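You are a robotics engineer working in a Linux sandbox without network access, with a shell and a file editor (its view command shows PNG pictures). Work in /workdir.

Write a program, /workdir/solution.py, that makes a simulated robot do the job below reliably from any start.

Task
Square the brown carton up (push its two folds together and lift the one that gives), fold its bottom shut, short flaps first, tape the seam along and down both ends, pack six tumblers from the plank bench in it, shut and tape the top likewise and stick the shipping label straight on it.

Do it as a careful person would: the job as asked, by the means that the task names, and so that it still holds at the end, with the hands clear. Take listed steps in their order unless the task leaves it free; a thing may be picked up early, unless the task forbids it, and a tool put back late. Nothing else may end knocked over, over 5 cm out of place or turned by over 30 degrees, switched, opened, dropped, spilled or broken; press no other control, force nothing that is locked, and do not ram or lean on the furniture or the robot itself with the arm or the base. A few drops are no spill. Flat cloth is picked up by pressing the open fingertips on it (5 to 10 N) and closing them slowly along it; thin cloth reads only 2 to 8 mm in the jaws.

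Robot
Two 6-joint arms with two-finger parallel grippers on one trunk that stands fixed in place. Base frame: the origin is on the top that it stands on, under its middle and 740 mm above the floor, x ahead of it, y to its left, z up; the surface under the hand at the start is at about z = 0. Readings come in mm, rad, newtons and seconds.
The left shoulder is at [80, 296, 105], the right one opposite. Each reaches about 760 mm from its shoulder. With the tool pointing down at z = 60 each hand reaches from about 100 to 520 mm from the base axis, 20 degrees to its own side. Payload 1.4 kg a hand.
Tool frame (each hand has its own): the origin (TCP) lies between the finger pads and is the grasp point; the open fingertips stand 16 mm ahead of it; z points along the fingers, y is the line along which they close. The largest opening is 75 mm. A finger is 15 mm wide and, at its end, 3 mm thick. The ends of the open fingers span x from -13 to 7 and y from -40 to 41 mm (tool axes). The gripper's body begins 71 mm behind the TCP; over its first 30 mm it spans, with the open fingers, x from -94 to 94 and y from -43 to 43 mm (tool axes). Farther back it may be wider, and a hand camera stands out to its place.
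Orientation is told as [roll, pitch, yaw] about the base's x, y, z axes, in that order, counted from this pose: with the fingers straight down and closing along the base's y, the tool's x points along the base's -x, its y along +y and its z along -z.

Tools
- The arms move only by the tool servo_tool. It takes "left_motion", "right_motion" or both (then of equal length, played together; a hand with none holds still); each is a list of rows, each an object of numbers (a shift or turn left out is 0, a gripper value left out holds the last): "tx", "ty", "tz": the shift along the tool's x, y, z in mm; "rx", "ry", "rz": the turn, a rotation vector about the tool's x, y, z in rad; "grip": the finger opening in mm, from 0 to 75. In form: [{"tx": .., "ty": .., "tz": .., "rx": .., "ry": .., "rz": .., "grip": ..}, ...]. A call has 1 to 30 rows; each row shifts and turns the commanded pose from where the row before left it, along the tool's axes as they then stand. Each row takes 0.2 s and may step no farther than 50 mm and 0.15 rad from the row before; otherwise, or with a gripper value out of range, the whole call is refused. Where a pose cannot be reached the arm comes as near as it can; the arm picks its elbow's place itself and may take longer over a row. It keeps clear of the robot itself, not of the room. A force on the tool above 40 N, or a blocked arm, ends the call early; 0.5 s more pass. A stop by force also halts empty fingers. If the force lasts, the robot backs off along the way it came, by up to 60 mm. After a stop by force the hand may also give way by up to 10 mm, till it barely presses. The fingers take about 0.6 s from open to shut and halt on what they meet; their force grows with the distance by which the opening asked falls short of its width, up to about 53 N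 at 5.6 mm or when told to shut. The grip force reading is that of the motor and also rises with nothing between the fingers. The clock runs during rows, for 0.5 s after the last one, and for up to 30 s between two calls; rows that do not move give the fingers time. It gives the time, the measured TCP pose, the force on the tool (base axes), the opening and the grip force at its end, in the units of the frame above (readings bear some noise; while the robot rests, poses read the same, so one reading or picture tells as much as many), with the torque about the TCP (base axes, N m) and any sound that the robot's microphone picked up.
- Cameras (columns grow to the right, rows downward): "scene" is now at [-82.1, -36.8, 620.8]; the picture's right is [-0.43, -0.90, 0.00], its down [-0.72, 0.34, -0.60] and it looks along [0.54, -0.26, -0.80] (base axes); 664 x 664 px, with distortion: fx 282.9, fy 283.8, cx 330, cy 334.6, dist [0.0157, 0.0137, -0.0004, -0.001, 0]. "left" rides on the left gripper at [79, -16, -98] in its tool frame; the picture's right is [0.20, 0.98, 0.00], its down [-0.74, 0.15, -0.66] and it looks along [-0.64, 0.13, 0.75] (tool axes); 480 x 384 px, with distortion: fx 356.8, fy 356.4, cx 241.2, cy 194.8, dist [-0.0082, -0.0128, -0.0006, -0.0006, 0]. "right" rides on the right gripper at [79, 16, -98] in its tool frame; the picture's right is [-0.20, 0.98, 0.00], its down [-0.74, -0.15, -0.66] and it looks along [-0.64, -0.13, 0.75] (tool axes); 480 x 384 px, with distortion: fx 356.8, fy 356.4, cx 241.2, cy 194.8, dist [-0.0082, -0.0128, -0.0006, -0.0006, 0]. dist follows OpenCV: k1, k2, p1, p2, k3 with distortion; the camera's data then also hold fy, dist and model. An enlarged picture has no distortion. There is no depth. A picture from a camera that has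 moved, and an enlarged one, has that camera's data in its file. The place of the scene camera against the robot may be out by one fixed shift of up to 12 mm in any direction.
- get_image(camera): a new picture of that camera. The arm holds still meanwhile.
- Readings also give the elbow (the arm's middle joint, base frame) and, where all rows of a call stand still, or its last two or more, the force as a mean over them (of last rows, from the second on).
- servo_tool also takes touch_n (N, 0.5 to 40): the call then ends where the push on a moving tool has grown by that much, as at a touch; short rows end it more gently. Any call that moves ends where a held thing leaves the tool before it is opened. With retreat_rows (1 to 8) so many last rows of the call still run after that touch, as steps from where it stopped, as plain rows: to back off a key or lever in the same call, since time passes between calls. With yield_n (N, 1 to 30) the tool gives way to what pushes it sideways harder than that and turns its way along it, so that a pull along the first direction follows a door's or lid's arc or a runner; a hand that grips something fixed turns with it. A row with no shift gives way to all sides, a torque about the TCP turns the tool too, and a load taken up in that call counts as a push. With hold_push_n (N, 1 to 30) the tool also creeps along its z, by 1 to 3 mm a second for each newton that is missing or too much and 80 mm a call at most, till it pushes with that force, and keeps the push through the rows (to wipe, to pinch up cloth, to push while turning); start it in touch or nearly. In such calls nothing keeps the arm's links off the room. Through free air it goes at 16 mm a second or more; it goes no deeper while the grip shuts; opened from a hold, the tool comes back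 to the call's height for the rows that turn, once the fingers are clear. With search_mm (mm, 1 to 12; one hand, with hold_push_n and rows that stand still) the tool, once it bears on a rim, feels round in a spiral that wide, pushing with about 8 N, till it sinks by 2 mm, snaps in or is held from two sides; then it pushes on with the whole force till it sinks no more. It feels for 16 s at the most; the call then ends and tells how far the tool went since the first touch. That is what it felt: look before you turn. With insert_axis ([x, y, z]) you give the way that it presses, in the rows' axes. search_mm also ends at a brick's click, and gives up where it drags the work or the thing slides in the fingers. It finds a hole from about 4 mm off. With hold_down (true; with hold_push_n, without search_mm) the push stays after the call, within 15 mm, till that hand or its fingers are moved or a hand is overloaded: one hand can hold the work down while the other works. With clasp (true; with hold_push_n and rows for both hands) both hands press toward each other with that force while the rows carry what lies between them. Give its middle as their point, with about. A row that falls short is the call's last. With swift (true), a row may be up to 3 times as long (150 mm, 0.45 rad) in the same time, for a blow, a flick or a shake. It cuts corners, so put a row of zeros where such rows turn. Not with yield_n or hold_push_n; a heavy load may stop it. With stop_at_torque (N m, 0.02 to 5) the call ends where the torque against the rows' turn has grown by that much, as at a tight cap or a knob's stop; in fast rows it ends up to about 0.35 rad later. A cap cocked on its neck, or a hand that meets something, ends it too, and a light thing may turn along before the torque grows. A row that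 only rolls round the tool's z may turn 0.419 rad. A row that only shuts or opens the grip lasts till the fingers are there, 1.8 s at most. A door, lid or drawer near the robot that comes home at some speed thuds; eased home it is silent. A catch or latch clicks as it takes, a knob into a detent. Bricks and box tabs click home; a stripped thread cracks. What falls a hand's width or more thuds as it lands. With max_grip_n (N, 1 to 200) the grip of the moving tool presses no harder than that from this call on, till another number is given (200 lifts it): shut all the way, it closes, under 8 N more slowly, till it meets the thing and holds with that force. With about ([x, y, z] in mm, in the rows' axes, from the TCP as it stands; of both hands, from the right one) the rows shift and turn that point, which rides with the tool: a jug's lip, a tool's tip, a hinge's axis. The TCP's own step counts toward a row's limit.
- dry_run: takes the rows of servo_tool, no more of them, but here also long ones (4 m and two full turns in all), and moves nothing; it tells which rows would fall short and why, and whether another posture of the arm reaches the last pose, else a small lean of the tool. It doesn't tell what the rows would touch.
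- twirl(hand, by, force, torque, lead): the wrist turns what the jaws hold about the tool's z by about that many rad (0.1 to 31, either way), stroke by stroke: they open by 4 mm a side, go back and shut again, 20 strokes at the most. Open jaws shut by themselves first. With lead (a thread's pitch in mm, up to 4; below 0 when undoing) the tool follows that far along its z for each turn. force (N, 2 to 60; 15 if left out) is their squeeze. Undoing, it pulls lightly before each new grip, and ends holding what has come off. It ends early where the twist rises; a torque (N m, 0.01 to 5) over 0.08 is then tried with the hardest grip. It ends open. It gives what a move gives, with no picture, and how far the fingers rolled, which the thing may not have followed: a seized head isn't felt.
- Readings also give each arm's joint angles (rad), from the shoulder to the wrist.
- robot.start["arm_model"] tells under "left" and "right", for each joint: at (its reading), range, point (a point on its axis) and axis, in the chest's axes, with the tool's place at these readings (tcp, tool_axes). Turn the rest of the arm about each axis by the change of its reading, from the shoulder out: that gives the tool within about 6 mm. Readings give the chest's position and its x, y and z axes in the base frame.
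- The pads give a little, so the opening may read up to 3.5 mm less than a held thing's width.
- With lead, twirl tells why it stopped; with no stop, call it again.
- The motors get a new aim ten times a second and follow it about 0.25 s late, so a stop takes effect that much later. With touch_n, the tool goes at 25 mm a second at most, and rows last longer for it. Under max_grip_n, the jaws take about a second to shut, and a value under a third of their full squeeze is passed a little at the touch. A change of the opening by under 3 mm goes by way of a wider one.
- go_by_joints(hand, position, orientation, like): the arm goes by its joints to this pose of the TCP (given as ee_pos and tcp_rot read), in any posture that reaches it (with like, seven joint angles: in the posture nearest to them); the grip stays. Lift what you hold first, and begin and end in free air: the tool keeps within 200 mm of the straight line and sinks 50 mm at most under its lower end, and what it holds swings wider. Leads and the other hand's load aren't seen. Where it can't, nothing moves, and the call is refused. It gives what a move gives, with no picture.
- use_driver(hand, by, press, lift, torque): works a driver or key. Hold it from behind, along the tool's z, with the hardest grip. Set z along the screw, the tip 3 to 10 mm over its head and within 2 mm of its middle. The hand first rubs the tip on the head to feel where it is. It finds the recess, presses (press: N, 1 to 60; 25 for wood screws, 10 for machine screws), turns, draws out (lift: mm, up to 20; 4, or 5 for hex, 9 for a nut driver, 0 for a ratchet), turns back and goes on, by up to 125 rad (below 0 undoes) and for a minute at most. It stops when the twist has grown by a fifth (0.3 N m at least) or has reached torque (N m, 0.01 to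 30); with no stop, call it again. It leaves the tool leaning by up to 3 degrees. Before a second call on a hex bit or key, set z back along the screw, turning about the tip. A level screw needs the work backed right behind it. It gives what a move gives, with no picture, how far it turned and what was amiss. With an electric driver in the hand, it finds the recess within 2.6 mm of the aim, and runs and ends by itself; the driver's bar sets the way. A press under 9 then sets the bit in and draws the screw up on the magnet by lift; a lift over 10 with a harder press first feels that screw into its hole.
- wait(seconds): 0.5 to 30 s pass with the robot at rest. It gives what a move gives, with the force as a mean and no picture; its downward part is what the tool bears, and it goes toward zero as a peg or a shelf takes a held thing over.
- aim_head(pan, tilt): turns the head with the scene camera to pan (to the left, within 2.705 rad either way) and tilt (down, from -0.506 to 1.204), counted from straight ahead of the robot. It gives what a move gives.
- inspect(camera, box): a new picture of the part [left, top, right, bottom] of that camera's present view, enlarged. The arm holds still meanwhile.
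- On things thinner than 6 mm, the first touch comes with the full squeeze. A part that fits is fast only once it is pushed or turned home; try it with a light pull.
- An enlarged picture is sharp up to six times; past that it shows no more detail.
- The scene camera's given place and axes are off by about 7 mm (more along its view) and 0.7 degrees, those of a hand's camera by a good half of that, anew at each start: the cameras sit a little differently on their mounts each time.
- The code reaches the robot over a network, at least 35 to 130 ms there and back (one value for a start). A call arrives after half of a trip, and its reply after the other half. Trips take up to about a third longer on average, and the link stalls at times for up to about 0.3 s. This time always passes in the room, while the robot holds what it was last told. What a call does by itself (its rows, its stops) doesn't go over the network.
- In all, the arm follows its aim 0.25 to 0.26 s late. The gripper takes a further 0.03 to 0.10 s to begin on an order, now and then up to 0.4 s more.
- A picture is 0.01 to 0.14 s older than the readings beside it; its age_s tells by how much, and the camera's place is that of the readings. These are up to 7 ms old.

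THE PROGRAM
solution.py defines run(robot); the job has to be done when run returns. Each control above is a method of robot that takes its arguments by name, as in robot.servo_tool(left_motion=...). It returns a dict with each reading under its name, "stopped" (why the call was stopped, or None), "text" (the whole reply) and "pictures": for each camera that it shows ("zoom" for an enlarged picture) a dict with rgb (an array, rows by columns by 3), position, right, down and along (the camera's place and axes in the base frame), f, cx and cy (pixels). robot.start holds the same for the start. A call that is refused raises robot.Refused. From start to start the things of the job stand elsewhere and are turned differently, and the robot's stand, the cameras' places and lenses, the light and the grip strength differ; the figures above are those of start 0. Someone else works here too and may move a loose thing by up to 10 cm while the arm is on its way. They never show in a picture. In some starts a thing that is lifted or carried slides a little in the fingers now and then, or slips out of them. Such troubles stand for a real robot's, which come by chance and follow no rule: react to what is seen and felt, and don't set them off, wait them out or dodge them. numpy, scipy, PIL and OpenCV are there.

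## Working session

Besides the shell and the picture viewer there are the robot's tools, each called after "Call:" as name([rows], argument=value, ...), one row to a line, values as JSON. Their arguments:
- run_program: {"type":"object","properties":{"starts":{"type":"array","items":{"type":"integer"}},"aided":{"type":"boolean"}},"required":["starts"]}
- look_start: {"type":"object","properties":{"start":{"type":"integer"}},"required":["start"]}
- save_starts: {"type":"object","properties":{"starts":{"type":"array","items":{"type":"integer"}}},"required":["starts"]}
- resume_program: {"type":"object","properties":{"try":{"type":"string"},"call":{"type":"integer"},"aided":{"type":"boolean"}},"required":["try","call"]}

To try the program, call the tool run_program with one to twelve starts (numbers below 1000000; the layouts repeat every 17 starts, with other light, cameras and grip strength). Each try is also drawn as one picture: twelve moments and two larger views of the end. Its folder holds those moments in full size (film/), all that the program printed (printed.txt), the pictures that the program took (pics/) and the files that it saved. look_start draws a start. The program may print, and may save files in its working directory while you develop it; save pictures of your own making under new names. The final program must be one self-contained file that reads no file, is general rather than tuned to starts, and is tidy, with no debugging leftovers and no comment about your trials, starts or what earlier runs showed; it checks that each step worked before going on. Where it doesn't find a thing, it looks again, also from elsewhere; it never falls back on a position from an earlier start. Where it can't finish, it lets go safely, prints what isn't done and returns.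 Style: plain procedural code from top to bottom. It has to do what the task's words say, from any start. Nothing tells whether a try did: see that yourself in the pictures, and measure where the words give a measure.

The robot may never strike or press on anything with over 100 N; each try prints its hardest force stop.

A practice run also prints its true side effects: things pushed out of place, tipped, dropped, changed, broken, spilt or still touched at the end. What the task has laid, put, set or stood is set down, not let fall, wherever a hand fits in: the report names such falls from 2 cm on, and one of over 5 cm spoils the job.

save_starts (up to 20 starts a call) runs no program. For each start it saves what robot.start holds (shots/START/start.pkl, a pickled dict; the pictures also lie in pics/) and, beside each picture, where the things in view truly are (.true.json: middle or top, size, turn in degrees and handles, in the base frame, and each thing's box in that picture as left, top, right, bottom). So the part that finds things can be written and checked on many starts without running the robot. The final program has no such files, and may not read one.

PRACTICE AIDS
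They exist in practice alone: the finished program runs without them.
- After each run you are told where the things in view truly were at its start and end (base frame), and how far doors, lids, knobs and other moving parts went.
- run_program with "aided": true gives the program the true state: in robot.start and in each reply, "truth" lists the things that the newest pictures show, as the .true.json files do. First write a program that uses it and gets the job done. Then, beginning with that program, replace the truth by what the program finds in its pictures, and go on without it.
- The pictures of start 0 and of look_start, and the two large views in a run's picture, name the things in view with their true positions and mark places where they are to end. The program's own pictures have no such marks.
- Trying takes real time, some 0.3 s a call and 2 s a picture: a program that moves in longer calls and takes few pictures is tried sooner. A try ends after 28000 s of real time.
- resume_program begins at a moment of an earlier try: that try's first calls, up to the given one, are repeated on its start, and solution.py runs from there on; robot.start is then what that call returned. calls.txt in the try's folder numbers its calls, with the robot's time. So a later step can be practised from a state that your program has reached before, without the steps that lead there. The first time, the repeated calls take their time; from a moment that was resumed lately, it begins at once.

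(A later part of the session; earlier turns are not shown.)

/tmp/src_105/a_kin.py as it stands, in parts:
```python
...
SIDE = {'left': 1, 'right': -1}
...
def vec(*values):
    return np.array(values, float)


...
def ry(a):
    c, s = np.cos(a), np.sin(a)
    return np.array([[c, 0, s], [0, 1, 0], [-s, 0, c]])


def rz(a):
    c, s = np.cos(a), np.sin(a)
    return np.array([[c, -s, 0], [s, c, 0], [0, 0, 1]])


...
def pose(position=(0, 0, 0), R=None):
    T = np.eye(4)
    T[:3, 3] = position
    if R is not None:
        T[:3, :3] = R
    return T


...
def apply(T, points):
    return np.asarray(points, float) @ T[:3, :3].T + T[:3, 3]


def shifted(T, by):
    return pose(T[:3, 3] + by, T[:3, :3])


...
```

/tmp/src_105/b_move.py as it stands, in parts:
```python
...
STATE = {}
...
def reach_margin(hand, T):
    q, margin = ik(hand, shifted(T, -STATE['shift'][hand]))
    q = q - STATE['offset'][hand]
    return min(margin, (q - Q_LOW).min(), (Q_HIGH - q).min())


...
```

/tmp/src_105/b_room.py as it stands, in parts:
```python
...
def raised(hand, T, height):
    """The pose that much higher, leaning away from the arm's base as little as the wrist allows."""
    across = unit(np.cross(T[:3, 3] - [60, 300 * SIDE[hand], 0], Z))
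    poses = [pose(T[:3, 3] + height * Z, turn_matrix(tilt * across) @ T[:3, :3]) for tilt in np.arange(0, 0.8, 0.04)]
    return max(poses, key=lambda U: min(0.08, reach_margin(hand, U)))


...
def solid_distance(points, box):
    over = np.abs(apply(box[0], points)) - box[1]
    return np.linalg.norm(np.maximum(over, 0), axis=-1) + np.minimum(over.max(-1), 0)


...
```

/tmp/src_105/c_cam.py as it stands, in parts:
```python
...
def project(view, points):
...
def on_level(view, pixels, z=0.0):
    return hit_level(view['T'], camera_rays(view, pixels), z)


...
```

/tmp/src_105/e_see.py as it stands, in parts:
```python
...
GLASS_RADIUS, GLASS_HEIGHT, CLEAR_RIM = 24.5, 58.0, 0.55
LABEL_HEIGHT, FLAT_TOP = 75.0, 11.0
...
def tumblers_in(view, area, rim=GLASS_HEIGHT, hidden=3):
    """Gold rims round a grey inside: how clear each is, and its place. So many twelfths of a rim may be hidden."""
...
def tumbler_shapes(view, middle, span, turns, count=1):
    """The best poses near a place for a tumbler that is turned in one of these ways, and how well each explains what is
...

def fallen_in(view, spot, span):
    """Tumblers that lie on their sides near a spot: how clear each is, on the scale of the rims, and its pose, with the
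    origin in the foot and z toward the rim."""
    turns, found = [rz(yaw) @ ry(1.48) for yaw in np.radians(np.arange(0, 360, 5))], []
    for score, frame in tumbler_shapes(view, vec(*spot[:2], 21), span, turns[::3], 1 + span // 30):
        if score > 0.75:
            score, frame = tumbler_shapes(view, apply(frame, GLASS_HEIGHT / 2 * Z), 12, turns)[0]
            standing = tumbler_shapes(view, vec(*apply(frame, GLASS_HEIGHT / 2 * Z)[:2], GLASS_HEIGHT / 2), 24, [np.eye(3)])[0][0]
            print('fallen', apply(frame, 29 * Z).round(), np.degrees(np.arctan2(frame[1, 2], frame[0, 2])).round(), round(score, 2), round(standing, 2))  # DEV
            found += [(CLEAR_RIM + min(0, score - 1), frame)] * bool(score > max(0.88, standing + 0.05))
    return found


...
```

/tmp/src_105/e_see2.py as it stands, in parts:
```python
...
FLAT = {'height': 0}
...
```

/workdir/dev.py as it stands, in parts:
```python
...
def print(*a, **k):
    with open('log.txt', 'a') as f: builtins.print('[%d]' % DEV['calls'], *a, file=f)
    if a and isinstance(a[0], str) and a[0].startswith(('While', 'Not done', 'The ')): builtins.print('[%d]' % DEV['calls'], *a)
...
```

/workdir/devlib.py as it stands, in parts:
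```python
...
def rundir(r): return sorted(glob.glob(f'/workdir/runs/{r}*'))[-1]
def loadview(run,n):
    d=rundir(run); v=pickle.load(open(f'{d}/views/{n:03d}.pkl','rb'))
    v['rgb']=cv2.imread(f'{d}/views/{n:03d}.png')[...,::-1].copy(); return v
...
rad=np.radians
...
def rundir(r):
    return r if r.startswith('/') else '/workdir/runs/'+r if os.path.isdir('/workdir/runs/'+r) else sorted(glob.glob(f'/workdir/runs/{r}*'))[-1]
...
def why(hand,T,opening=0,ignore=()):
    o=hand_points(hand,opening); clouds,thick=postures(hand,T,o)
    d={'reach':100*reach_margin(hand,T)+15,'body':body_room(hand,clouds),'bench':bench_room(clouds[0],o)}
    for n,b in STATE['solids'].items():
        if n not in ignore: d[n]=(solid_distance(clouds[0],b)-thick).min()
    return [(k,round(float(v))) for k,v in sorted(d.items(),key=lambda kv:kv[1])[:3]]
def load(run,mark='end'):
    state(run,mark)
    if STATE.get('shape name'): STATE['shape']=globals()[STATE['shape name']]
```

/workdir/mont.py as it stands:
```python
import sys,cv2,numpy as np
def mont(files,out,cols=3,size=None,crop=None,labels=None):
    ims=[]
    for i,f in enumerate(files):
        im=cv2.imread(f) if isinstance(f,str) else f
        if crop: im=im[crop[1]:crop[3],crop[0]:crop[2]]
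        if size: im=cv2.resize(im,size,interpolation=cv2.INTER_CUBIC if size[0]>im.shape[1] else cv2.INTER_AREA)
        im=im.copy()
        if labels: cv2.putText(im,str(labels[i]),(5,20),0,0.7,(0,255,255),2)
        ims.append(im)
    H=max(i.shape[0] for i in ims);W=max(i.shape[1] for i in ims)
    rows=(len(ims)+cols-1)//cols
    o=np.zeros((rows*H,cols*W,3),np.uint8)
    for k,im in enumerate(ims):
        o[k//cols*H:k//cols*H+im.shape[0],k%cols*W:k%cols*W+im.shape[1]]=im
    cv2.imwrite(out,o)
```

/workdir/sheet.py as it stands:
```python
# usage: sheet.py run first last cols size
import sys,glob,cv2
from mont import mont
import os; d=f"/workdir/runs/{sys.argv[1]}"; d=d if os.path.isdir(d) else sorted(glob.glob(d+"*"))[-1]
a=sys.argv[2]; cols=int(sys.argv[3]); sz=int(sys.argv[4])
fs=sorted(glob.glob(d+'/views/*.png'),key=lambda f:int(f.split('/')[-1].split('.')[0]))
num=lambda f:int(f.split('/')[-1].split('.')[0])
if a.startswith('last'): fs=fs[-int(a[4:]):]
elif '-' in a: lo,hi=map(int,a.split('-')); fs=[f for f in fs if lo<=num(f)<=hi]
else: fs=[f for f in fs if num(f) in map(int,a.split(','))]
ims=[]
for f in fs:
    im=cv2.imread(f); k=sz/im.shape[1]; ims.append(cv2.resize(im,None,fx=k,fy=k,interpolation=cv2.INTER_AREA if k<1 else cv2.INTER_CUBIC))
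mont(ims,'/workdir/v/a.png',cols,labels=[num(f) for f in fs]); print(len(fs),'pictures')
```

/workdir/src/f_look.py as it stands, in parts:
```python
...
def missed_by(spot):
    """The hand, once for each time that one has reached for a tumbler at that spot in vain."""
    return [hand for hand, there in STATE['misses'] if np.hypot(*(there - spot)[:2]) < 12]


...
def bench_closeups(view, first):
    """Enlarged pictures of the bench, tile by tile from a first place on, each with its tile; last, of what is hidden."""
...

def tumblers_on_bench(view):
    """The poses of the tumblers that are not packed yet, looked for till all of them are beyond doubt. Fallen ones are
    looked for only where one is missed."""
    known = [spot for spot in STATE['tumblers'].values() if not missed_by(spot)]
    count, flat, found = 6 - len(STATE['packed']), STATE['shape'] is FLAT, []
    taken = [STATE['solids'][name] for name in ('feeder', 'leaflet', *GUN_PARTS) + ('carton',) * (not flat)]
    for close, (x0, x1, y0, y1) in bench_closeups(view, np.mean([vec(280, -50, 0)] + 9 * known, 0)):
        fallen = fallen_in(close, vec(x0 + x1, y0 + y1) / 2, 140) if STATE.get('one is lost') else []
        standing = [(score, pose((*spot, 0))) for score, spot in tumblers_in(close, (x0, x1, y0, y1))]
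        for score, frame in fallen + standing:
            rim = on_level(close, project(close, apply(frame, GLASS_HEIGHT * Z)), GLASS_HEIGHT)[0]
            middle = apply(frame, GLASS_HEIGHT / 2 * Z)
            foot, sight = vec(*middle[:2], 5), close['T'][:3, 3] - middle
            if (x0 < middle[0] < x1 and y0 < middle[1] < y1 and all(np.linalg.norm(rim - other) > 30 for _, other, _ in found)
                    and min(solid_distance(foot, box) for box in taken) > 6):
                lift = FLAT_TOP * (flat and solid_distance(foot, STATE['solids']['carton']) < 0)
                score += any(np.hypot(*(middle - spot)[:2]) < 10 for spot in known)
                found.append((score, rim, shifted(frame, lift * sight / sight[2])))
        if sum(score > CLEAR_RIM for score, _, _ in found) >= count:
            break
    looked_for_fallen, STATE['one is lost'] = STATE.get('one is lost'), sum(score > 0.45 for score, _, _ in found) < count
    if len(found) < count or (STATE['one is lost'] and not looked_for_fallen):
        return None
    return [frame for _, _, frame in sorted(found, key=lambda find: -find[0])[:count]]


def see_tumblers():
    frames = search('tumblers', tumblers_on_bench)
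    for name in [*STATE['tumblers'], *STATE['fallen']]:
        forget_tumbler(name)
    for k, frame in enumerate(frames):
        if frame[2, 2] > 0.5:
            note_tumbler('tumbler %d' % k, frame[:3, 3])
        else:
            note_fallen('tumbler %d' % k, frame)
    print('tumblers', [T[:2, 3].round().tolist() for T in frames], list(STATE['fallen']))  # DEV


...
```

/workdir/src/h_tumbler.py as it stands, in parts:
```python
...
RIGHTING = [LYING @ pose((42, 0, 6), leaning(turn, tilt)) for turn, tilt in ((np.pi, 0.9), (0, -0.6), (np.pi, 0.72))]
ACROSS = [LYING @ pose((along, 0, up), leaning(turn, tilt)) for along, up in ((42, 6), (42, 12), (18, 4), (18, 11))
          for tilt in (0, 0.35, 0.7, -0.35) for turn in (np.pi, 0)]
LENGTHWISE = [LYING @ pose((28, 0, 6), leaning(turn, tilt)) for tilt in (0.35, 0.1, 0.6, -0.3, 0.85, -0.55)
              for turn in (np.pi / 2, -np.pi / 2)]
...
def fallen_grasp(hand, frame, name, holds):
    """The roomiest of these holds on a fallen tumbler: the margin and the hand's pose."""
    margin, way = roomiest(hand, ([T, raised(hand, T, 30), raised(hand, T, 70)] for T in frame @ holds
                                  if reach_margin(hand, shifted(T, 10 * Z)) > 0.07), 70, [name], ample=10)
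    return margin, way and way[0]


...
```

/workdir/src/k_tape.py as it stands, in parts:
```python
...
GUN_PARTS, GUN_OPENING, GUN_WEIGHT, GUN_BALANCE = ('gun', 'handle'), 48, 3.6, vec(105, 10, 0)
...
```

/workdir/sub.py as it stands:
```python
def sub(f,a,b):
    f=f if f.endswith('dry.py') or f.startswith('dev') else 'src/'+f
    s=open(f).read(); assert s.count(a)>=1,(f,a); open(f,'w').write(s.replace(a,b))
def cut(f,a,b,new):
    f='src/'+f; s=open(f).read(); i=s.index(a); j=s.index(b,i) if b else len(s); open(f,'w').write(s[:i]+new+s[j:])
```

View /workdir/v/a.png

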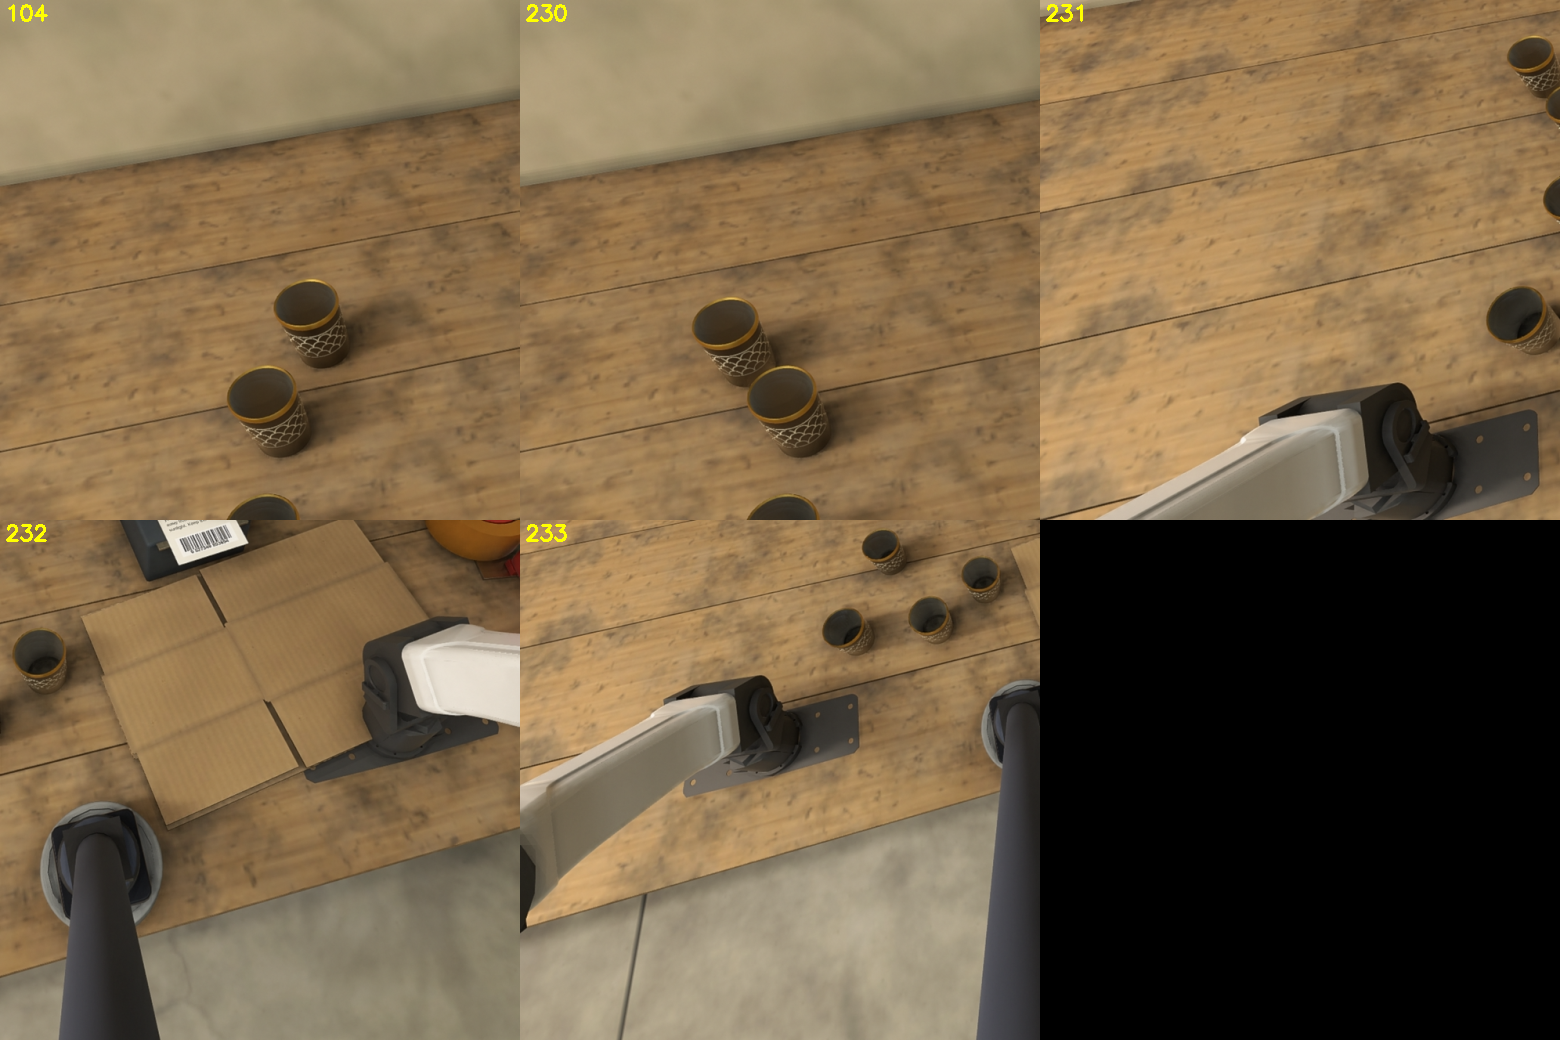

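```bash
cd /workdir && cat > t.py <<'E'
from devlib import *
import re,sys,io,contextlib
from multiprocessing import Pool
def work(run):
    out=[]
    try: load(run,'survey')
    except Exception as e: return out
    calls=sorted({int(m.group(1)) for m in re.finditer(r'^\[(\d+)\] fallen',open(rundir(run)+'/log.txt').read(),re.M)})
    txt=open(rundir(run)+'/log.txt').read()
    seen=set()
    for m in re.finditer(r'^\[(\d+)\] fallen \[\s*(\S+)\s+(\S+)\s+21.\] (\S+) (\S+) (\S+)',txt,re.M):
        c=int(m.group(1)); x,y,yaw,sc,st=map(float,m.groups()[1:])
        if sc<=max(0.86,st+0.03): continue
        key=(round(x/6),round(y/6),round(yaw/20))
        if key in seen: continue
        seen.add(key)
        try: v=loadview(run,c)
        except Exception: continue
        R=rz(rad(yaw))@ry(1.48); frame=pose(vec(x,y,21)-29*R[:,2],R)
        rim=on_level(v,project(v,apply(frame,GLASS_HEIGHT*Z)),GLASS_HEIGHT)[0]
        s2=tumbler_shapes(v,vec(*rim[:2],29),16,[np.eye(3)])[0][0]
        ts=[t for t in v['truth'] or [] if 'tumbler' in t['name']]
        t=min(ts,key=lambda t:np.hypot(t['centre'][0]-x,t['centre'][1]-y),default=None)
        d=np.hypot(t['centre'][0]-x,t['centre'][1]-y) if t else -1
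        rims=tumblers_in(v,(rim[0]-15,rim[0]+15,rim[1]-15,rim[1]+15))
        out.append((run,c,x,y,yaw,sc,st,round(float(s2),2),round(max([s for s,_ in rims],default=0),2),'TRUE' if t and d<14 and t['tilt']>45 else 'ghost',round(d),t and t['tilt']))
    return out
runs=[os.path.basename(d) for p in ('102','103','104','106') for d in sorted(glob.glob('/workdir/runs/%s_*'%p)) if os.path.exists(d+'/log.txt')]
with Pool(2) as p: res=sum(p.map(work,runs),[])
for r in sorted(res,key=lambda r:(r[9],r[5]-r[7])): print(*r)
E
timeout 500 python3 t.py > /tmp/o.txt; grep -c TRUE /tmp/o.txt; grep TRUE /tmp/o.txt | head -25; grep ghost /tmp/o.txt | tail -40; grep -c ghost /tmp/o.txt
```

```text
54
106_start160 173 348.0 57.0 -170.0 1.01 0.96 0.93 0 TRUE 11 180
106_start167 488 358.0 63.0 55.0 0.92 0.64 0.63 0 TRUE 2 88
106_start154 582 554.0 281.0 25.0 1.25 0.92 0.87 0.51 TRUE 0 87
106_start169 140 552.0 -169.0 25.0 0.9 0.46 0.46 0 TRUE 2 87
106_start160 243 302.0 -241.0 40.0 1.17 0.72 0.72 0 TRUE 4 88
106_start154 484 526.0 285.0 0.0 1.31 0.82 0.85 0.39 TRUE 2 87
106_start154 533 536.0 283.0 5.0 1.29 0.79 0.83 0.41 TRUE 3 87
106_start159 111 222.0 -173.0 -115.0 1.12 0.7 0.65 0 TRUE 3 87
106_start156 153 242.0 -249.0 -55.0 1.35 0.82 0.83 0 TRUE 5 78
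106_start157 225 324.0 -93.0 -20.0 1.45 0.92 0.92 0.37 TRUE 1 87
106_start163 204 508.0 45.0 120.0 1.09 0.75 0.56 0 TRUE 2 87
103_start153 101 430.0 -319.0 -50.0 1.39 0.83 0.84 0.39 TRUE 4 87
106_start155 615 450.0 297.0 95.0 1.2 0.64 0.65 0 TRUE 4 87
106_start155 616 452.0 297.0 90.0 1.21 0.63 0.66 0 TRUE 4 87
106_start153 536 504.0 -221.0 15.0 0.94 0.56 0.38 0 TRUE 5 87
102_start139 383 384.0 143.0 145.0 1.1 0.72 0.54 0 TRUE 1 88
106_start153 462 502.0 -219.0 10.0 0.96 0.5 0.39 0 TRUE 2 87
106_start154 415 456.0 283.0 95.0 1.19 0.64 0.62 0 TRUE 1 88
106_start154 624 460.0 281.0 95.0 1.21 0.67 0.64 0 TRUE 1 87
103_start155 431 362.0 233.0 -75.0 0.96 0.67 0.38 0 TRUE 9 88
106_start162 279 412.0 461.0 85.0 1.24 0.67 0.65 0 TRUE 4 88
106_start169 180 572.0 19.0 -135.0 1.16 0.62 0.57 0 TRUE 3 88
103_start167 370 348.0 101.0 -90.0 1.12 0.64 0.53 0 TRUE 2 87
106_start155 433 306.0 187.0 -165.0 1.19 0.74 0.59 0.43 TRUE 3 88
106_start154 378 480.0 301.0 75.0 1.25 0.67 0.63 0 TRUE 1 87
106_start163 230 474.0 179.0 35.0 1.13 1.09 1.11 0.6 ghost 10 0
102_start148 415 276.0 -65.0 -20.0 1.01 0.97 0.97 0.64 ghost 9 0
106_start154 538 582.0 297.0 -155.0 0.91 0.44 0.85 0.42 ghost 48 87
106_start154 489 574.0 291.0 -170.0 0.93 0.46 0.86 0.4 ghost 47 87
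106_start162 139 516.0 -261.0 -30.0 0.87 0.7 0.79 0 ghost 168 0
106_start163 112 538.0 -403.0 -40.0 0.9 0.7 0.81 0 ghost 510 0
106_start154 587 598.0 303.0 -150.0 0.98 0.48 0.88 0.5 ghost 49 87
102_start128 160 518.0 -265.0 -25.0 0.87 0.69 0.76 0 ghost 145 87
103_start159 387 284.0 23.0 -75.0 0.99 0.75 0.86 0.65 ghost 27 0
106_start154 381 564.0 -415.0 165.0 0.92 0.67 0.78 0 ghost 242 0
106_start155 478 294.0 -79.0 55.0 0.95 0.77 0.78 0.45 ghost 26 0
103_start155 133 440.0 75.0 45.0 0.92 0.58 0.61 0 ghost 53 88
106_start159 489 284.0 13.0 110.0 0.99 0.76 0.67 0.63 ghost 26 0
106_start167 556 274.0 7.0 75.0 0.93 0.64 0.61 0.55 ghost 24 0
102_start139 382 300.0 -65.0 -80.0 1.0 0.66 0.66 0.66 ghost 31 0
106_start162 143 508.0 -335.0 -5.0 1.15 0.8 0.79 0 ghost 201 0
106_start162 264 508.0 -333.0 -15.0 1.14 0.79 0.77 0 ghost 200 0
106_start163 112 528.0 -473.0 -20.0 1.15 0.79 0.78 0 ghost 578 0
106_start155 443 530.0 -519.0 -25.0 1.14 0.71 0.76 0 ghost 283 0
106_start155 609 530.0 -521.0 -25.0 1.14 0.7 0.76 0 ghost 379 0
106_start163 176 528.0 -471.0 -20.0 1.15 0.81 0.77 0 ghost 574 0
102_start148 417 278.0 11.0 110.0 1.01 0.77 0.63 0.57 ghost 22 0
106_start155 548 294.0 -73.0 -80.0 0.97 0.74 0.59 0.45 ghost 25 0
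103_start155 143 528.0 -517.0 -25.0 1.13 0.71 0.74 0 ghost 205 0
103_start159 389 286.0 15.0 110.0 1.03 0.73 0.64 0.6 ghost 26 0
106_start154 381 528.0 -403.0 -25.0 1.18 0.78 0.78 0 ghost 213 0
102_start128 163 510.0 -333.0 -15.0 1.16 0.77 0.75 0 ghost 106 87
106_start167 626 280.0 21.0 100.0 0.93 0.66 0.52 0.38 ghost 34 0
102_start128 185 506.0 -331.0 -20.0 1.16 0.77 0.74 0 ghost 114 0
106_start155 606 292.0 -79.0 -105.0 0.97 0.81 0.5 0.39 ghost 25 0
106_start167 625 280.0 -77.0 -110.0 1.03 0.9 0.55 0.73 ghost 24 0
102_start139 383 280.0 23.0 110.0 1.01 0.58 0.5 0 ghost 27 0
106_start155 435 300.0 -75.0 -95.0 1.01 0.73 0.49 0.42 ghost 30 0
103_start167 370 282.0 25.0 120.0 1.05 0.61 0.49 0 ghost 28 0
106_start154 623 286.0 21.0 105.0 1.1 0.64 0.52 0 ghost 30 0
106_start159 530 276.0 15.0 120.0 1.04 0.87 0.46 0.48 ghost 21 0
106_start167 555 274.0 23.0 100.0 1.02 0.68 0.44 0.38 ghost 28 0
106_start167 625 190.0 -1.0 100.0 1.12 0.83 0.53 0.47 ghost 16 0
103_start159 387 206.0 7.0 115.0 1.17 0.94 0.49 0.54 ghost 20 0
106_start154 371 282.0 21.0 110.0 1.07 0.64 0.37 0 ghost 26 0
49
```

```bash
cd /workdir && grep ghost /tmp/o.txt | head -9; python3 - <<'E'
from sub import sub
sub('e_see.py','''            standing = tumbler_shapes(view, vec(*apply(frame, GLASS_HEIGHT / 2 * Z)[:2], GLASS_HEIGHT / 2), 24, [np.eye(3)])[0][0]
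''','''            standing = max(tumbler_shapes(view, vec(*near[:2], GLASS_HEIGHT / 2), 24, [np.eye(3)])[0][0]
                           for near in (apply(frame, GLASS_HEIGHT / 2 * Z), rim_place(view, frame)))
''')
sub('e_see.py','''def fallen_in(view''','''def rim_place(view, frame):
    """Where a tumbler would stand whose rim showed in the same spot of the picture as that of one in this pose."""
    return on_level(view, project(view, apply(frame, GLASS_HEIGHT * Z)), GLASS_HEIGHT)[0]


def fallen_in(view''')
sub('f_look.py','''            rim = on_level(close, project(close, apply(frame, GLASS_HEIGHT * Z)), GLASS_HEIGHT)[0]
            middle = apply(frame, GLASS_HEIGHT / 2 * Z)
''','''            rim, middle = rim_place(close, frame), apply(frame, GLASS_HEIGHT / 2 * Z)
''')
E
for r in 154 159 153 162; do echo == $r; grep -v "fallen \[\|hidden\|MARK\|^\[[0-9]*\]  \['" runs/106_start$r/log.txt | awk -F'[][]' -v r=$r '(r==154&&$2>=470&&$2<=640)||(r==159&&$2>=480)||(r==153&&$2>=440&&$2<=580)||(r==162&&$2>=100&&$2<=200)' | cut -c1-170; done
```

```text
106_start162 255 242.0 343.0 -130.0 0.91 0.47 1.25 0.84 ghost 55 0
106_start162 140 408.0 379.0 -140.0 0.89 0.39 1.22 0.68 ghost 59 0
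103_start157 88 406.0 -231.0 155.0 0.88 0.49 1.18 0.97 ghost 59 0
106_start163 104 432.0 163.0 -150.0 0.89 0.47 1.17 0.59 ghost 54 0
106_start163 104 518.0 113.0 -165.0 0.88 0.41 1.15 0.62 ghost 56 0
106_start163 230 518.0 199.0 -160.0 0.91 0.47 1.09 0.59 ghost 58 0
102_start139 411 436.0 67.0 -170.0 0.87 0.38 0.94 0.61 ghost 57 0
106_start162 132 340.0 145.0 30.0 1.23 1.18 1.25 0.66 ghost 9 0
106_start163 101 166.0 197.0 55.0 1.21 1.17 1.23 0.92 ghost 3 0
== 154
[470] confirm 0.93 0.93 0
[471]    STOP []
[471] While packing the tumblers: a move ended early: emulated: the held thing left the tool
[478]    carton [192. -39.] 9.4 [0.89 0.93 2.5 ]
[478]        C=([176,33,47.0],10,90) Ft=1 I=([189,-38,8.0],10,None) Kt=1 Lt=1 Rt=0
[514] tumblers [[382.0, -140.0], [422.0, -220.0], [422.0, 200.0], [200.0, 365.0], [517.0, 272.0]] []
[517] take left [517. 272.] [ 6.1 -7.4  0. ] -0.83
[518] take left [517. 272.] [ 6.2 -7.2  0. ] -0.83
[521] While packing the tumblers: the fingers have missed a tumbler
[527]    carton [191. -39.] 9.2 [0.89 0.92 2.5 ]
[527]        C=([176,33,47.0],10,90) Ft=1 I=([189,-38,8.0],10,None) Kt=1 Lt=1 Rt=0
[563] tumblers [[382.0, -140.0], [422.0, -220.0], [422.0, 200.0], [200.0, 365.0], [527.0, 271.0]] []
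[566] take left [527. 271.] [10.4 -7.7  0. ] -0.85
[567] take left [527. 271.] [10.4 -7.9  0. ] -0.85
[570] While packing the tumblers: the fingers have missed a tumbler
[576]    carton [191. -39.] 9.3 [0.89 0.92 2.5 ]
[576]        C=([176,33,47.0],10,90) Ft=1 I=([189,-38,8.0],10,None) Kt=1 Lt=1 Rt=0
[612] tumblers [[382.0, -140.0], [422.0, -220.0], [422.0, 200.0], [200.0, 365.0], [528.0, 269.0]] ['tumbler 4']
[612] stand up left 32 10 [[0.3, 0.0, -0.9], [42.0, -0.0, 6.0]]
== 159
[484]    carton [190. -41.] 9.6 [0.83 0.89 2.5 ]
[484]        C=([176,31,47.0],10,90) Ft=1 I=([188,-40,8.0],10,None) Kt=1 Lt=1 Rt=0
[493] tumblers [[519.0, 21.0], [480.0, 179.0], [442.0, 102.0], [362.0, 182.0], [360.0, 280.0]] []
[496] take left [360. 280.] [-1.2  0.7  0. ] -0.85
[500] confirm 0.91 0.91 1
[502]    packed left [-45.  39.  60.] 3 47.7
[507]    shoved [-43.  43.  39.]
[510]    carton [188. -42.] 8.9 [0.82 0.88 2.5 ]
[510]        C=([176,29,47.0],9,90) Ft=1 I=([187,-42,8.0],9,None) Kt=1 Lt=-1 Rt=0
[513] take left [480. 179.] [-1.1  3.6  0. ] -0.82
[517] confirm 0.89 0.89 0
[518]    STOP []
[518] While packing the tumblers: a move ended early: emulated: the held thing left the tool
[525]    carton [188. -42.] 8.9 [0.81 0.88 2.5 ]
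[525]        C=([176,29,47.0],9,90) Ft=1 I=([187,-42,8.0],9,None) Kt=1 Lt=-1 Rt=0
[558] tumblers [[519.0, 21.0], [441.0, 104.0], [362.0, 182.0], [585.0, 81.0]] ['tumbler 3']
[558] relocate left 0.5 [340.  80.]
[561] take left [519.  21.] [-2.5 -1.7 -1.4] -0.51
[600] tumblers [[441.0, 104.0], [362.0, 182.0], [342.0, 81.0], [585.0, 81.0]] ['tumbler 3']
[600] While packing the tumblers: no hand can stand a fallen tumbler up
[604]    carton [188. -42.] 8.7 [0.83 0.87 2.5 ]
[604]        C=([176,29,47.0],9,90) Ft=1 I=([187,-42,8.0],9,None) Kt=1 Lt=-1 Rt=0
[637] tumblers [[441.0, 104.0], [362.0, 182.0], [342.0, 81.0], [585.0, 81.0]] ['tumbler 3']
[637] While packing the tumblers: no hand can stand a fallen tumbler up
[641]    carton [188. -42.] 8.6 [0.81 0.87 2.5 ]
[641]        C=([176,29,47.0],9,90) Ft=1 I=([187,-42,8.0],9,None) Kt=1 Lt=-1 Rt=0
[674] tumblers [[441.0, 104.0], [362.0, 182.0], [342.0, 81.0], [585.0, 81.0]] ['tumbler 3']
[674] While packing the tumblers: no hand can stand a fallen tumbler up
== 153
[443] tumblers [[463.0, -262.0], [517.0, 100.0], [477.0, 21.0], [395.0, 41.0], [360.0, 182.0], [438.0, 124.0]] []
[446] take right [ 463. -262.] [-3.1  2.2  0. ] -0.86
[449]    STOP []
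[449] While packing the tumblers: a move ended early: emulated: the held thing left the tool
[456]    carton [190. -39.] 9.8 [0.83 0.89 2.5 ]
[456]        C=([173,32,47.0],9,90) Ft=1 I=([185,-39,8.0],9,None) Kt=1 Rt=0
[489] tumblers [[517.0, 100.0], [477.0, 21.0], [395.0, 41.0], [360.0, 182.0], [439.0, 124.0], [474.0, -224.0]] ['tumbler 5']
[489] While packing the tumblers: no hand can stand a fallen tumbler up
[493]    carton [190. -39.] 9.7 [0.85 0.89 2.5 ]
[493]        C=([173,32,47.0],9,90) Ft=1 I=([185,-39,8.0],9,None) Kt=1 Lt=1 Rt=0
[526] tumblers [[517.0, 100.0], [477.0, 21.0], [395.0, 41.0], [360.0, 182.0], [439.0, 124.0], [474.0, -224.0]] ['tumbler 5']
[526] While packing the tumblers: no hand can stand a fallen tumbler up
[530]    carton [190. -39.] 9.8 [0.83 0.89 2.5 ]
[530]        C=([173,32,47.0],9,90) Ft=1 I=([185,-39,8.0],9,None) Kt=1 Lt=1 Rt=0
[563] tumblers [[517.0, 100.0], [477.0, 21.0], [395.0, 41.0], [360.0, 182.0], [439.0, 124.0], [476.0, -228.0]] ['tumbler 5']
[563] stand up right 32 4 [[0.3, -0.0, -0.9], [42.0, -0.0, 12.0]]
[563]    tight way right 4 7 [59, 7]
[567]    tight way right 7 13 [8, 33]
== 162
[102] tumblers [[277.0, 168.0], [198.0, 160.0], [189.0, 82.0], [206.0, 300.0], [361.0, 342.0], [343.0, -132.0]] []
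[102] berth 14 [90. 70.]
[102] route 21.993 7
[102] relocate right 0 [ 360. -200.]
[105] take right [ 343. -132.] [-0.8  1.4  0. ] -0.85
[112] relocate left 0 [280. 380.]
[116] take left [277. 168.] [ 0.5 -1.4  0. ] -0.86
[120]    STOP []
[120] While making room: a move ended early: emulated: the held thing left the tool
[146] tumblers [[198.0, 160.0], [189.0, 82.0], [206.0, 300.0], [361.0, -199.0], [361.0, 342.0], [315.0, 131.0]] ['tumbler 5']
[146] stand up left 32 10 [[0.0, 0.0, -1.0], [42.0, 0.0, 6.0]]
[150] While making room: the fingers have missed a tumbler
[164] tumblers [[198.0, 160.0], [189.0, 82.0], [206.0, 300.0], [361.0, -199.0], [361.0, 342.0], [322.0, 142.0]] []
[164] berth 14 [90. 70.]
[164] route 21.993 7
[164] relocate left 0 [460. 340.]
[167] take left [322. 142.] [-0.8 -3.8  0. ] -0.86
[170]    STOP ['stopped in row 5 (left hand): the held thing left the tool; the commanded pose is now the measured one']
[170] While making room: a move ended early: stopped in row 5 (left hand): the held thing left the tool; the commanded pose is now the measured one
[185] tumblers [[198.0, 160.0], [189.0, 82.0], [206.0, 300.0], [361.0, -199.0], [361.0, 342.0], [322.0, 140.0]] []
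[185] berth 14 [90. 70.]
[185] route 21.993 7
[185] relocate left 0 [460. 340.]
[188] take left [322. 140.] [1000.    0.    0.] -0.86
[189] take left [322. 140.] [1000.    0.    0.] -0.86
[189] While making room: a tumbler is not where it was
```

```bash
cd /workdir && python3 - <<'E'
from sub import sub, cut
cut('f_look.py','def tumblers_on_bench(view)','def see_tumblers',
'''def distinct(finds):
    """One find for each tumbler, the clearest first. The rim of a fallen one can pass for that of a standing one."""
    kept = []
    for find in sorted(finds, key=lambda find: (find[2][2, 2] > 0.5, -find[0])):
        if all(np.linalg.norm(find[1] - other[1], axis=1).min() > 30 for other in kept):
            kept.append(find)
    return sorted(kept, key=lambda find: -find[0])


def tumblers_on_bench(view):
    """The poses of the tumblers that are not packed yet, looked for till all of them are beyond doubt. Fallen ones are
    looked for only where one is missed."""
    known = [spot for spot in STATE['tumblers'].values() if not missed_by(spot)]
    count, flat, found = 6 - len(STATE['packed']), STATE['shape'] is FLAT, []
    taken = [STATE['solids'][name] for name in ('feeder', 'leaflet', *GUN_PARTS) + ('carton',) * (not flat)]
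    for close, (x0, x1, y0, y1) in bench_closeups(view, np.mean([vec(280, -50, 0)] + 9 * known, 0)):
        fallen = fallen_in(close, vec(x0 + x1, y0 + y1) / 2, 140) if STATE.get('one is lost') else []
        standing = [(score, pose((*spot, 0))) for score, spot in tumblers_in(close, (x0, x1, y0, y1))]
        for score, frame in fallen + standing:
            middle = apply(frame, GLASS_HEIGHT / 2 * Z)
            foot, sight = vec(*middle[:2], 5), close['T'][:3, 3] - middle
            if x0 < middle[0] < x1 and y0 < middle[1] < y1 and min(solid_distance(foot, box) for box in taken) > 6:
                lift = FLAT_TOP * (flat and solid_distance(foot, STATE['solids']['carton']) < 0)
                score += any(np.hypot(*(middle - spot)[:2]) < 10 for spot in known)
                found.append((score, np.array([middle, rim_place(close, frame)]), shifted(frame, lift * sight / sight[2])))
        found = distinct(found)
        if sum(score > CLEAR_RIM for score, _, _ in found) >= count:
            break
    looked_for_fallen, STATE['one is lost'] = STATE.get('one is lost'), sum(score > 0.45 for score, _, _ in found) < count
    if len(found) < count or (STATE['one is lost'] and not looked_for_fallen):
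        return None
    return [frame for _, _, frame in found[:count]]


''')
E
cat > t.py <<'E'
from devlib import *
for run,mark in (('106_start159','end'),):
    load(run,mark)
    print(STATE['fallen'].keys(), STATE['solids']['wall'])
    for name,frame in STATE['fallen'].items():
        print(frame)
        for holds,n in ((RIGHTING,'R'),(ACROSS,'A'),(LENGTHWISE,'L')):
            for hand in SIDE:
                res=[(min(why(hand,P,70,[name])[0][1] for P in (T,raised(hand,T,30),raised(hand,T,70))),round(reach_margin(hand,shifted(T,10*Z)),2),why(hand,T,70,[name]),k) for k,T in enumerate(frame@holds)]
                print(n,hand,fallen_grasp(hand,frame,name,holds)[0],sorted(res,key=lambda r:-r[0])[:2])
E
python3 t.py; python3 sheet.py 106_start159 last40 8 200 >/dev/null; grep -n "fallen \[6" runs/106_start159/log.txt | head -3
```

```text
dict_keys(['tumbler 3']) (array([[   0.71,    0.7 ,    0.  , -640.  ],
       [  -0.7 ,    0.71,    0.  ,    0.  ],
       [   0.  ,    0.  ,    1.  , -700.  ],
       [   0.  ,    0.  ,    0.  ,    1.  ]]), array([ 100., 2000.,  800.]))
[[  0.09   0.34   0.94 584.86]
 [ -0.03   0.94  -0.34  80.88]
 [ -1.     0.     0.09  18.37]
 [  0.     0.     0.     1.  ]]
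R left -inf [(-822, np.float64(-8.45), [('reach', -822), ('tumbler 0', -13), ('bench', -6)], 2), (-962, np.float64(-9.84), [('reach', -962), ('bench', -28), ('tumbler 0', -13)], 0)]
R right -inf [(-863, np.float64(-8.87), [('reach', -863), ('leaflet', -32), ('feeder', -19)], 2), (-974, np.float64(-9.96), [('reach', -974), ('bench', -32), ('feeder', -25)], 0)]
A left -9.483293606135007 [(-9, np.float64(0.94), [('tumbler 0', -9), ('wall', -6), ('leaflet', 8)], 29), (-14, np.float64(0.96), [('tumbler 0', -14), ('wall', -6), ('leaflet', 8)], 21)]
A right -inf [(-210, np.float64(-2.34), [('reach', -210), ('carton', -21), ('tumbler 0', -11)], 21), (-216, np.float64(-2.4), [('reach', -216), ('carton', -30), ('tumbler 0', -1)], 22)]
L left -inf [(-301, np.float64(-3.27), [('reach', -301), ('wall', -29), ('tumbler 0', 2)], 1), (-301, np.float64(-3.26), [('reach', -301), ('wall', -8), ('tumbler 0', 6)], 2)]
L right -inf [(-35, np.float64(-0.55), [('leaflet', -35), ('reach', -32), ('bench', 11)], 8), (-53, np.float64(-0.44), [('leaflet', -53), ('reach', -29), ('bench', 19)], 11)]
252:[529] fallen [612.  71.  21.] -20.0 1.26 0.57
278:[572] fallen [612.  71.  21.] -20.0 1.25 0.67
306:[609] fallen [612.  71.  21.] -20.0 1.25 0.67
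```

```bash
cd /workdir && for r in 169 162; do echo == $r; grep -v "fallen \[\|hidden\|MARK" runs/106_start$r/log.txt | awk -F'[][]' -v r=$r '(r==169&&$2>=425&&$2<=520)||(r==162&&$2>=190)' | cut -c1-200; done | grep -v "flap \|C=(\|carton \[" ; HIDE='.' timeout 300 ./dd 201 203 2>&1 | tail
```

```text
== 169
[432] confirm 0.87 0.87 0
[433]    fold (45, 4) [  0.  68. 197.] [ -1. -66. 197.]
[434]    fold (138, 7) [ -3.  76. 114.] [ -4. -77. 114.]
[436]    fold (np.float64(63.0),) [ -1.  57. 183.] [ -1. -55. 183.]
[437]    tight way left 16 6 [-10, 57]
[437]    tight way right 15 5 [-10, 59]
[439] flaps [95, 92, 0, 0]
[439]    tight way right 4 -9 [59, -9]
[445]    tight way right 16 5 [-9, 59]
[449] confirm 0.87 0.86 0
[450]    fold (45, 4) [ -0.  45. 203.] [  0. -41. 203.]
[451]    fold (90, 7) [  0.  22. 165.] [ -1. -22. 161.]
[453]    fold (np.float64(15.0),) [  0.  61. 212.] [ -1. -60. 213.]
[456] flaps [90, 90, 50, 53]
[456] flaps [90, 90, 50, 53]
[458] gun [ 559.71 -750.08] 46.0 1 0.64 [ 609. -673.] []
[458] gun goal [ 379.71 -540.08] 46.01296966117359
[458] drag gun edge_drag [-10.   0.  26.] [-85.  99.   0.] [ 472. -650.] 45.0
[461]    landed [ 10. -10.   0.] 0.58 -11
[463]    slid -7.0 [-2.  3. -4.]
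[467] gun [ 484.39 -671.27] 35.2 1 0.79 [ 548. -605.] []
[467] gun goal [ 364.39 -551.27] 35.23731762533471
[467] drag gun tip_drag [ 0. -6. 26.] [-113.  113.    0.] [ 371. -558.] 35.0
[470]    STOP ['stopped in row 8 (right hand): the force on the tool passed its limit at 40 N (the readings are from after the stop); the commanded pose is now the me']
[470] While taping the bottom: a move ended early: stopped in row 8 (right hand): the force on the tool passed its limit at 40 N (the readings are from after the stop); the commanded pose is now the m
[470]  ['tape_bottom', 'tape_shut', 'take_gun', 'draw_gun_near', 'drag_gun', 'slide_gun', 'move', 'play']
[480] flaps [90, 90, 53, 53]
[482] gun [ 475.71 -666.07] 36.3 1 0.92 [ 538. -598.] []
[482] gun goal [ 385.71 -546.07] 36.253273660225645
[482] drag gun tip_drag [ 6. -6. 26.] [-90. 120.   0.] [ 386. -546.] 37.0
[485]    slid -5.0 [-2.  2.  1.]
[489] gun [ 401.71 -559.23] 45.0 1 0.87 [ 453. -483.] []
[489] gun goal [ 401.71 -559.23] 44.96177055643259
[491] confirm gun 1.0 [3.8 1.8 0. ] 1.1
[498] confirm 0.87 0.86 1
[499]    palm at [-43.  -14.    3.5]
[500]    palm at [-41.  -13.   -4.5]
[502]    STOP []
[502] While taping the bottom: a move ended early: emulated: the held thing left the tool
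[502]  ['tape_bottom', 'tape_shut', 'tape_seam', 'travel', 'play']
[514] gun [ 448.35 -528.84] 68.5 1 0.91 [ 465. -439.] []
== 162
[203] tumblers [[198.0, 160.0], [189.0, 82.0], [206.0, 300.0], [361.0, -199.0], [361.0, 342.0], [313.0, 219.0]] []
[203] berth 14 [90. 70.]
[203] route 21.993 7
[203] relocate left 0 [280. 380.]
[206] take left [313. 219.] [-0.2 -2.8  0. ] -0.86
[210]    STOP []
[210] While making room: a move ended early: emulated: the held thing left the tool
[210]  ['make_room', 'clear_tumblers', '<genexpr>', 'relocate', 'put_tumbler', 'travel', 'play']
[225] tumblers [[198.0, 160.0], [189.0, 82.0], [206.0, 300.0], [361.0, -199.0], [361.0, 342.0], [313.0, 218.0]] []
[225] berth 14 [90. 70.]
[225] route 21.993 7
[225] relocate left 0 [280. 380.]
[228] take left [313. 218.] [ 0.3 -3.2  0. ] -0.85
[235] relocate left 0 [200. 420.]
[238] take left [206. 300.] [ 1.1 -3.8  0. ] -0.86
[241]    STOP []
[241] While making room: a move ended early: emulated: the held thing left the tool
[241]  ['make_room', 'clear_tumblers', '<genexpr>', 'relocate', 'take_tumbler', 'grip_tumbler', 'move', 'play']
[267] tumblers [[198.0, 160.0], [189.0, 82.0], [361.0, -199.0], [361.0, 342.0], [279.0, 385.0], [261.0, 365.0]] ['tumbler 5']
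[267] stand up left 3 10 [[-0.7, 0.0, -0.8], [42.0, 0.0, 6.0]]
[271]    tight way left 8 14 [8, 37]
[292] tumblers [[198.0, 160.0], [189.0, 82.0], [361.0, -199.0], [361.0, 342.0], [279.0, 385.0], [409.0, 432.0]] ['tumbler 5']
[292] stand up left 32 10 [[0.0, 0.0, -1.0], [42.0, 0.0, 6.0]]
[317] tumblers [[198.0, 160.0], [189.0, 82.0], [361.0, -199.0], [361.0, 342.0], [279.0, 385.0], [463.0, 405.0]] ['tumbler 5']
[317] stand up left 3 10 [[-0.6, -0.0, -0.8], [42.0, 0.0, 6.0]]
[334] tumblers [[198.0, 160.0], [188.0, 82.0], [361.0, -199.0], [440.0, 428.0], [361.0, 342.0], [279.0, 385.0]] []
[334] berth 14 [90. 70.]
[334] route 21.993 7
[334] relocate right 0.3 [ 360. -280.]
[337] take right [198. 160.] [ 1.7 -0.4  0.1] -0.67
[344] relocate right 0 [ 420. -360.]
[347] take right [188.  82.] [1.9 0.4 0. ] -0.82
[350]    STOP []
[350] While making room: a move ended early: emulated: the held thing left the tool
[350]  ['make_room', 'clear_tumblers', '<genexpr>', 'relocate', 'take_tumbler', 'grip_tumbler', 'move', 'play']
[371] tumblers [[361.0, -199.0], [440.0, 428.0], [359.0, -279.0], [361.0, 342.0], [279.0, 385.0], [190.0, 83.0]] []
[371] berth 14 [90. 70.]
[371] route 21.993 7
[371] relocate right 0 [ 420. -360.]
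[374] take right [190.  83.] [2.1 0.5 0. ] -0.83
[382] slide feeder 14
[400] tumblers [[361.0, -199.0], [420.0, -362.0], [440.0, 428.0], [359.0, -279.0], [361.0, 342.0], [279.0, 385.0]] []
[400] route 21.993 7
[400] drag 143 3 margin 18
[402] confirm 0.97 0.97 1
[404]    tips [10.9 10.1]
[406]    drag -2.0 [ 4.  6. -4.]
[407]    drag -4.0 [ 6.  6. -5.]
[412] confirm 0.91 0.96 2
[422]    fold 8.2 338 [0.1 1.2]
[424]    span -25 [43. 93.]
[425]    at 100 [166. 133.]
[428]    at 135 [226.  95.]
[432]        I=([165,49,74.0],-94,None) K=92 Kb=0 Kt=0 L=88 Lb=1 Lt=0
[432] carry 47 4 lift 8 margin 11
[434] confirm 0.95 0.95 0
[438]        I=([155,-16,74.0],-90,None) K=92 Kb=0 L=88 Lb=1 Lt=0 R=88 Rb=0 Rt=0
[438] carry 14 1 lift 8 margin 11
[440] confirm 0.95 0.95 1
[444]        I=([154,-17,74.0],-91,None) K=92 Kt=0 L=88 Lb=1 Lt=0 R=88 Rb=0 Rt=0
[446] confirm 0.95 0.95 1
[454] confirm 0.86 0.87 1
[455]    fold (45, 4) [  1.  67. 197.] [  0. -66. 196.]
[456]    fold (138, 7) [ -2.  75. 115.] [ -2. -77. 113.]
[458]    fold (np.float64(63.0),) [ -0.  54. 182.] [  1. -54. 184.]
[459]    tight way left 13 2 [-10, 53]
[459]    tight way right 14 4 [-10, 59]
[461] flaps [95, 95, 0, 0]
[461]    tight way right 4 -9 [59, -9]
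[467]    tight way right 15 5 [-9, 59]
[471] confirm 0.88 0.88 0
[472]    fold (45, 4) [ -1.  43. 202.] [  2. -41. 202.]
[473]    fold (90, 7) [  1.  20. 166.] [ -0. -20. 161.]
[475]    fold (np.float64(15.0),) [ -0.  60. 212.] [  1. -59. 212.]
[478] flaps [90, 90, 53, 56]
[478] flaps [90, 90, 53, 56]
[480] gun [ 109.16 -448.64] 1.4 1 0.47 [ 199. -428.] []
[480] gun goal [ 109.16 -478.64] 1.405409587629825
[480] drag gun tip_drag [  6. -24.  26.] [  0. -30.   0.] [ 109. -473.] -1.0
[483]    slid -2.0 [-1. -4. -1.]
[487] gun [ 113.02 -484.12] -1.4 1 0.57 [ 203. -468.] []
[487] gun goal [ 113.02 -484.12] -1.4455682004740613
[489] confirm gun 1.0 [-0.9  2.9  0. ] 1.5
[495] confirm 0.85 0.85 1
[496]    palm at [-44.  -12.    3.5]
[497]    palm at [-41.  -11.   -3.5]
[499]    HEARD thud, thud
[499]    STOP []
[499] While taping the bottom: a move ended early: emulated: the held thing left the tool
[499]  ['tape_bottom', 'tape_shut', 'tape_seam', 'travel', 'play']
[501]    HEARD thud
[511] gun [900. 600.] -180.0 1 0.0 [810. 582.] []
[512] gun [900. 556.] -180.0 1 0.0 [810. 538.] []
[513] gun [ 812. -316.] -126.0 -1 0.0 [ 745. -378.] []
[516] gun [900. 600.] -180.0 1 0.0 [810. 582.] []
[517] gun [900. 556.] -180.0 1 0.0 [810. 538.] []
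[518] gun [ 812. -316.] -126.0 -1 0.0 [ 745. -378.] []
[521] gun [900. 600.] -180.0 1 0.0 [810. 582.] []
[522] gun [900. 556.] -180.0 1 0.0 [810. 538.] []
[523] gun [ 812. -312.] -126.0 -1 0.0 [ 745. -374.] []
[527] gun [900. 600.] -180.0 1 0.0 [810. 582.] []
[528] gun [900. 556.] -180.0 1 0.0 [810. 538.] []
[529] gun [ 812. -320.] -126.0 -1 0.0 [ 745. -382.] []
[531] While taping the bottom: tape gun not found
[531]  ['look_again', 'recover_gun', 'see_gun', 'search']
[539] gun [900. 600.] -180.0 1 0.0 [810. 582.] []
[540] gun [900. 556.] -180.0 1 0.0 [810. 538.] []
[541] gun [ 812. -316.] -126.0 -1 0.0 [ 745. -378.] []
[544] gun [900. 600.] -180.0 1 0.0 [810. 582.] []
[545] gun [900. 556.] -180.0 1 0.0 [810. 538.] []
[546] gun [ 812. -316.] -126.0 -1 0.0 [ 745. -378.] []
[549] gun [900. 600.] -180.0 1 0.0 [810. 582.] []
[550] gun [900. 556.] -180.0 1 0.0 [810. 538.] []
[551] gun [ 812. -312.] -126.0 -1 0.0 [ 745. -374.] []
[555] gun [900. 600.] -180.0 1 0.0 [810. 582.] []
[556] gun [900. 556.] -180.0 1 0.0 [810. 538.] []
[557] gun [ 812. -320.] -126.0 -1 0.0 [ 745. -382.] []
[559] While taping the bottom: tape gun not found
[559]  ['look_again', 'recover_gun', 'see_gun', 'search']
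##### 201
##### 203
```

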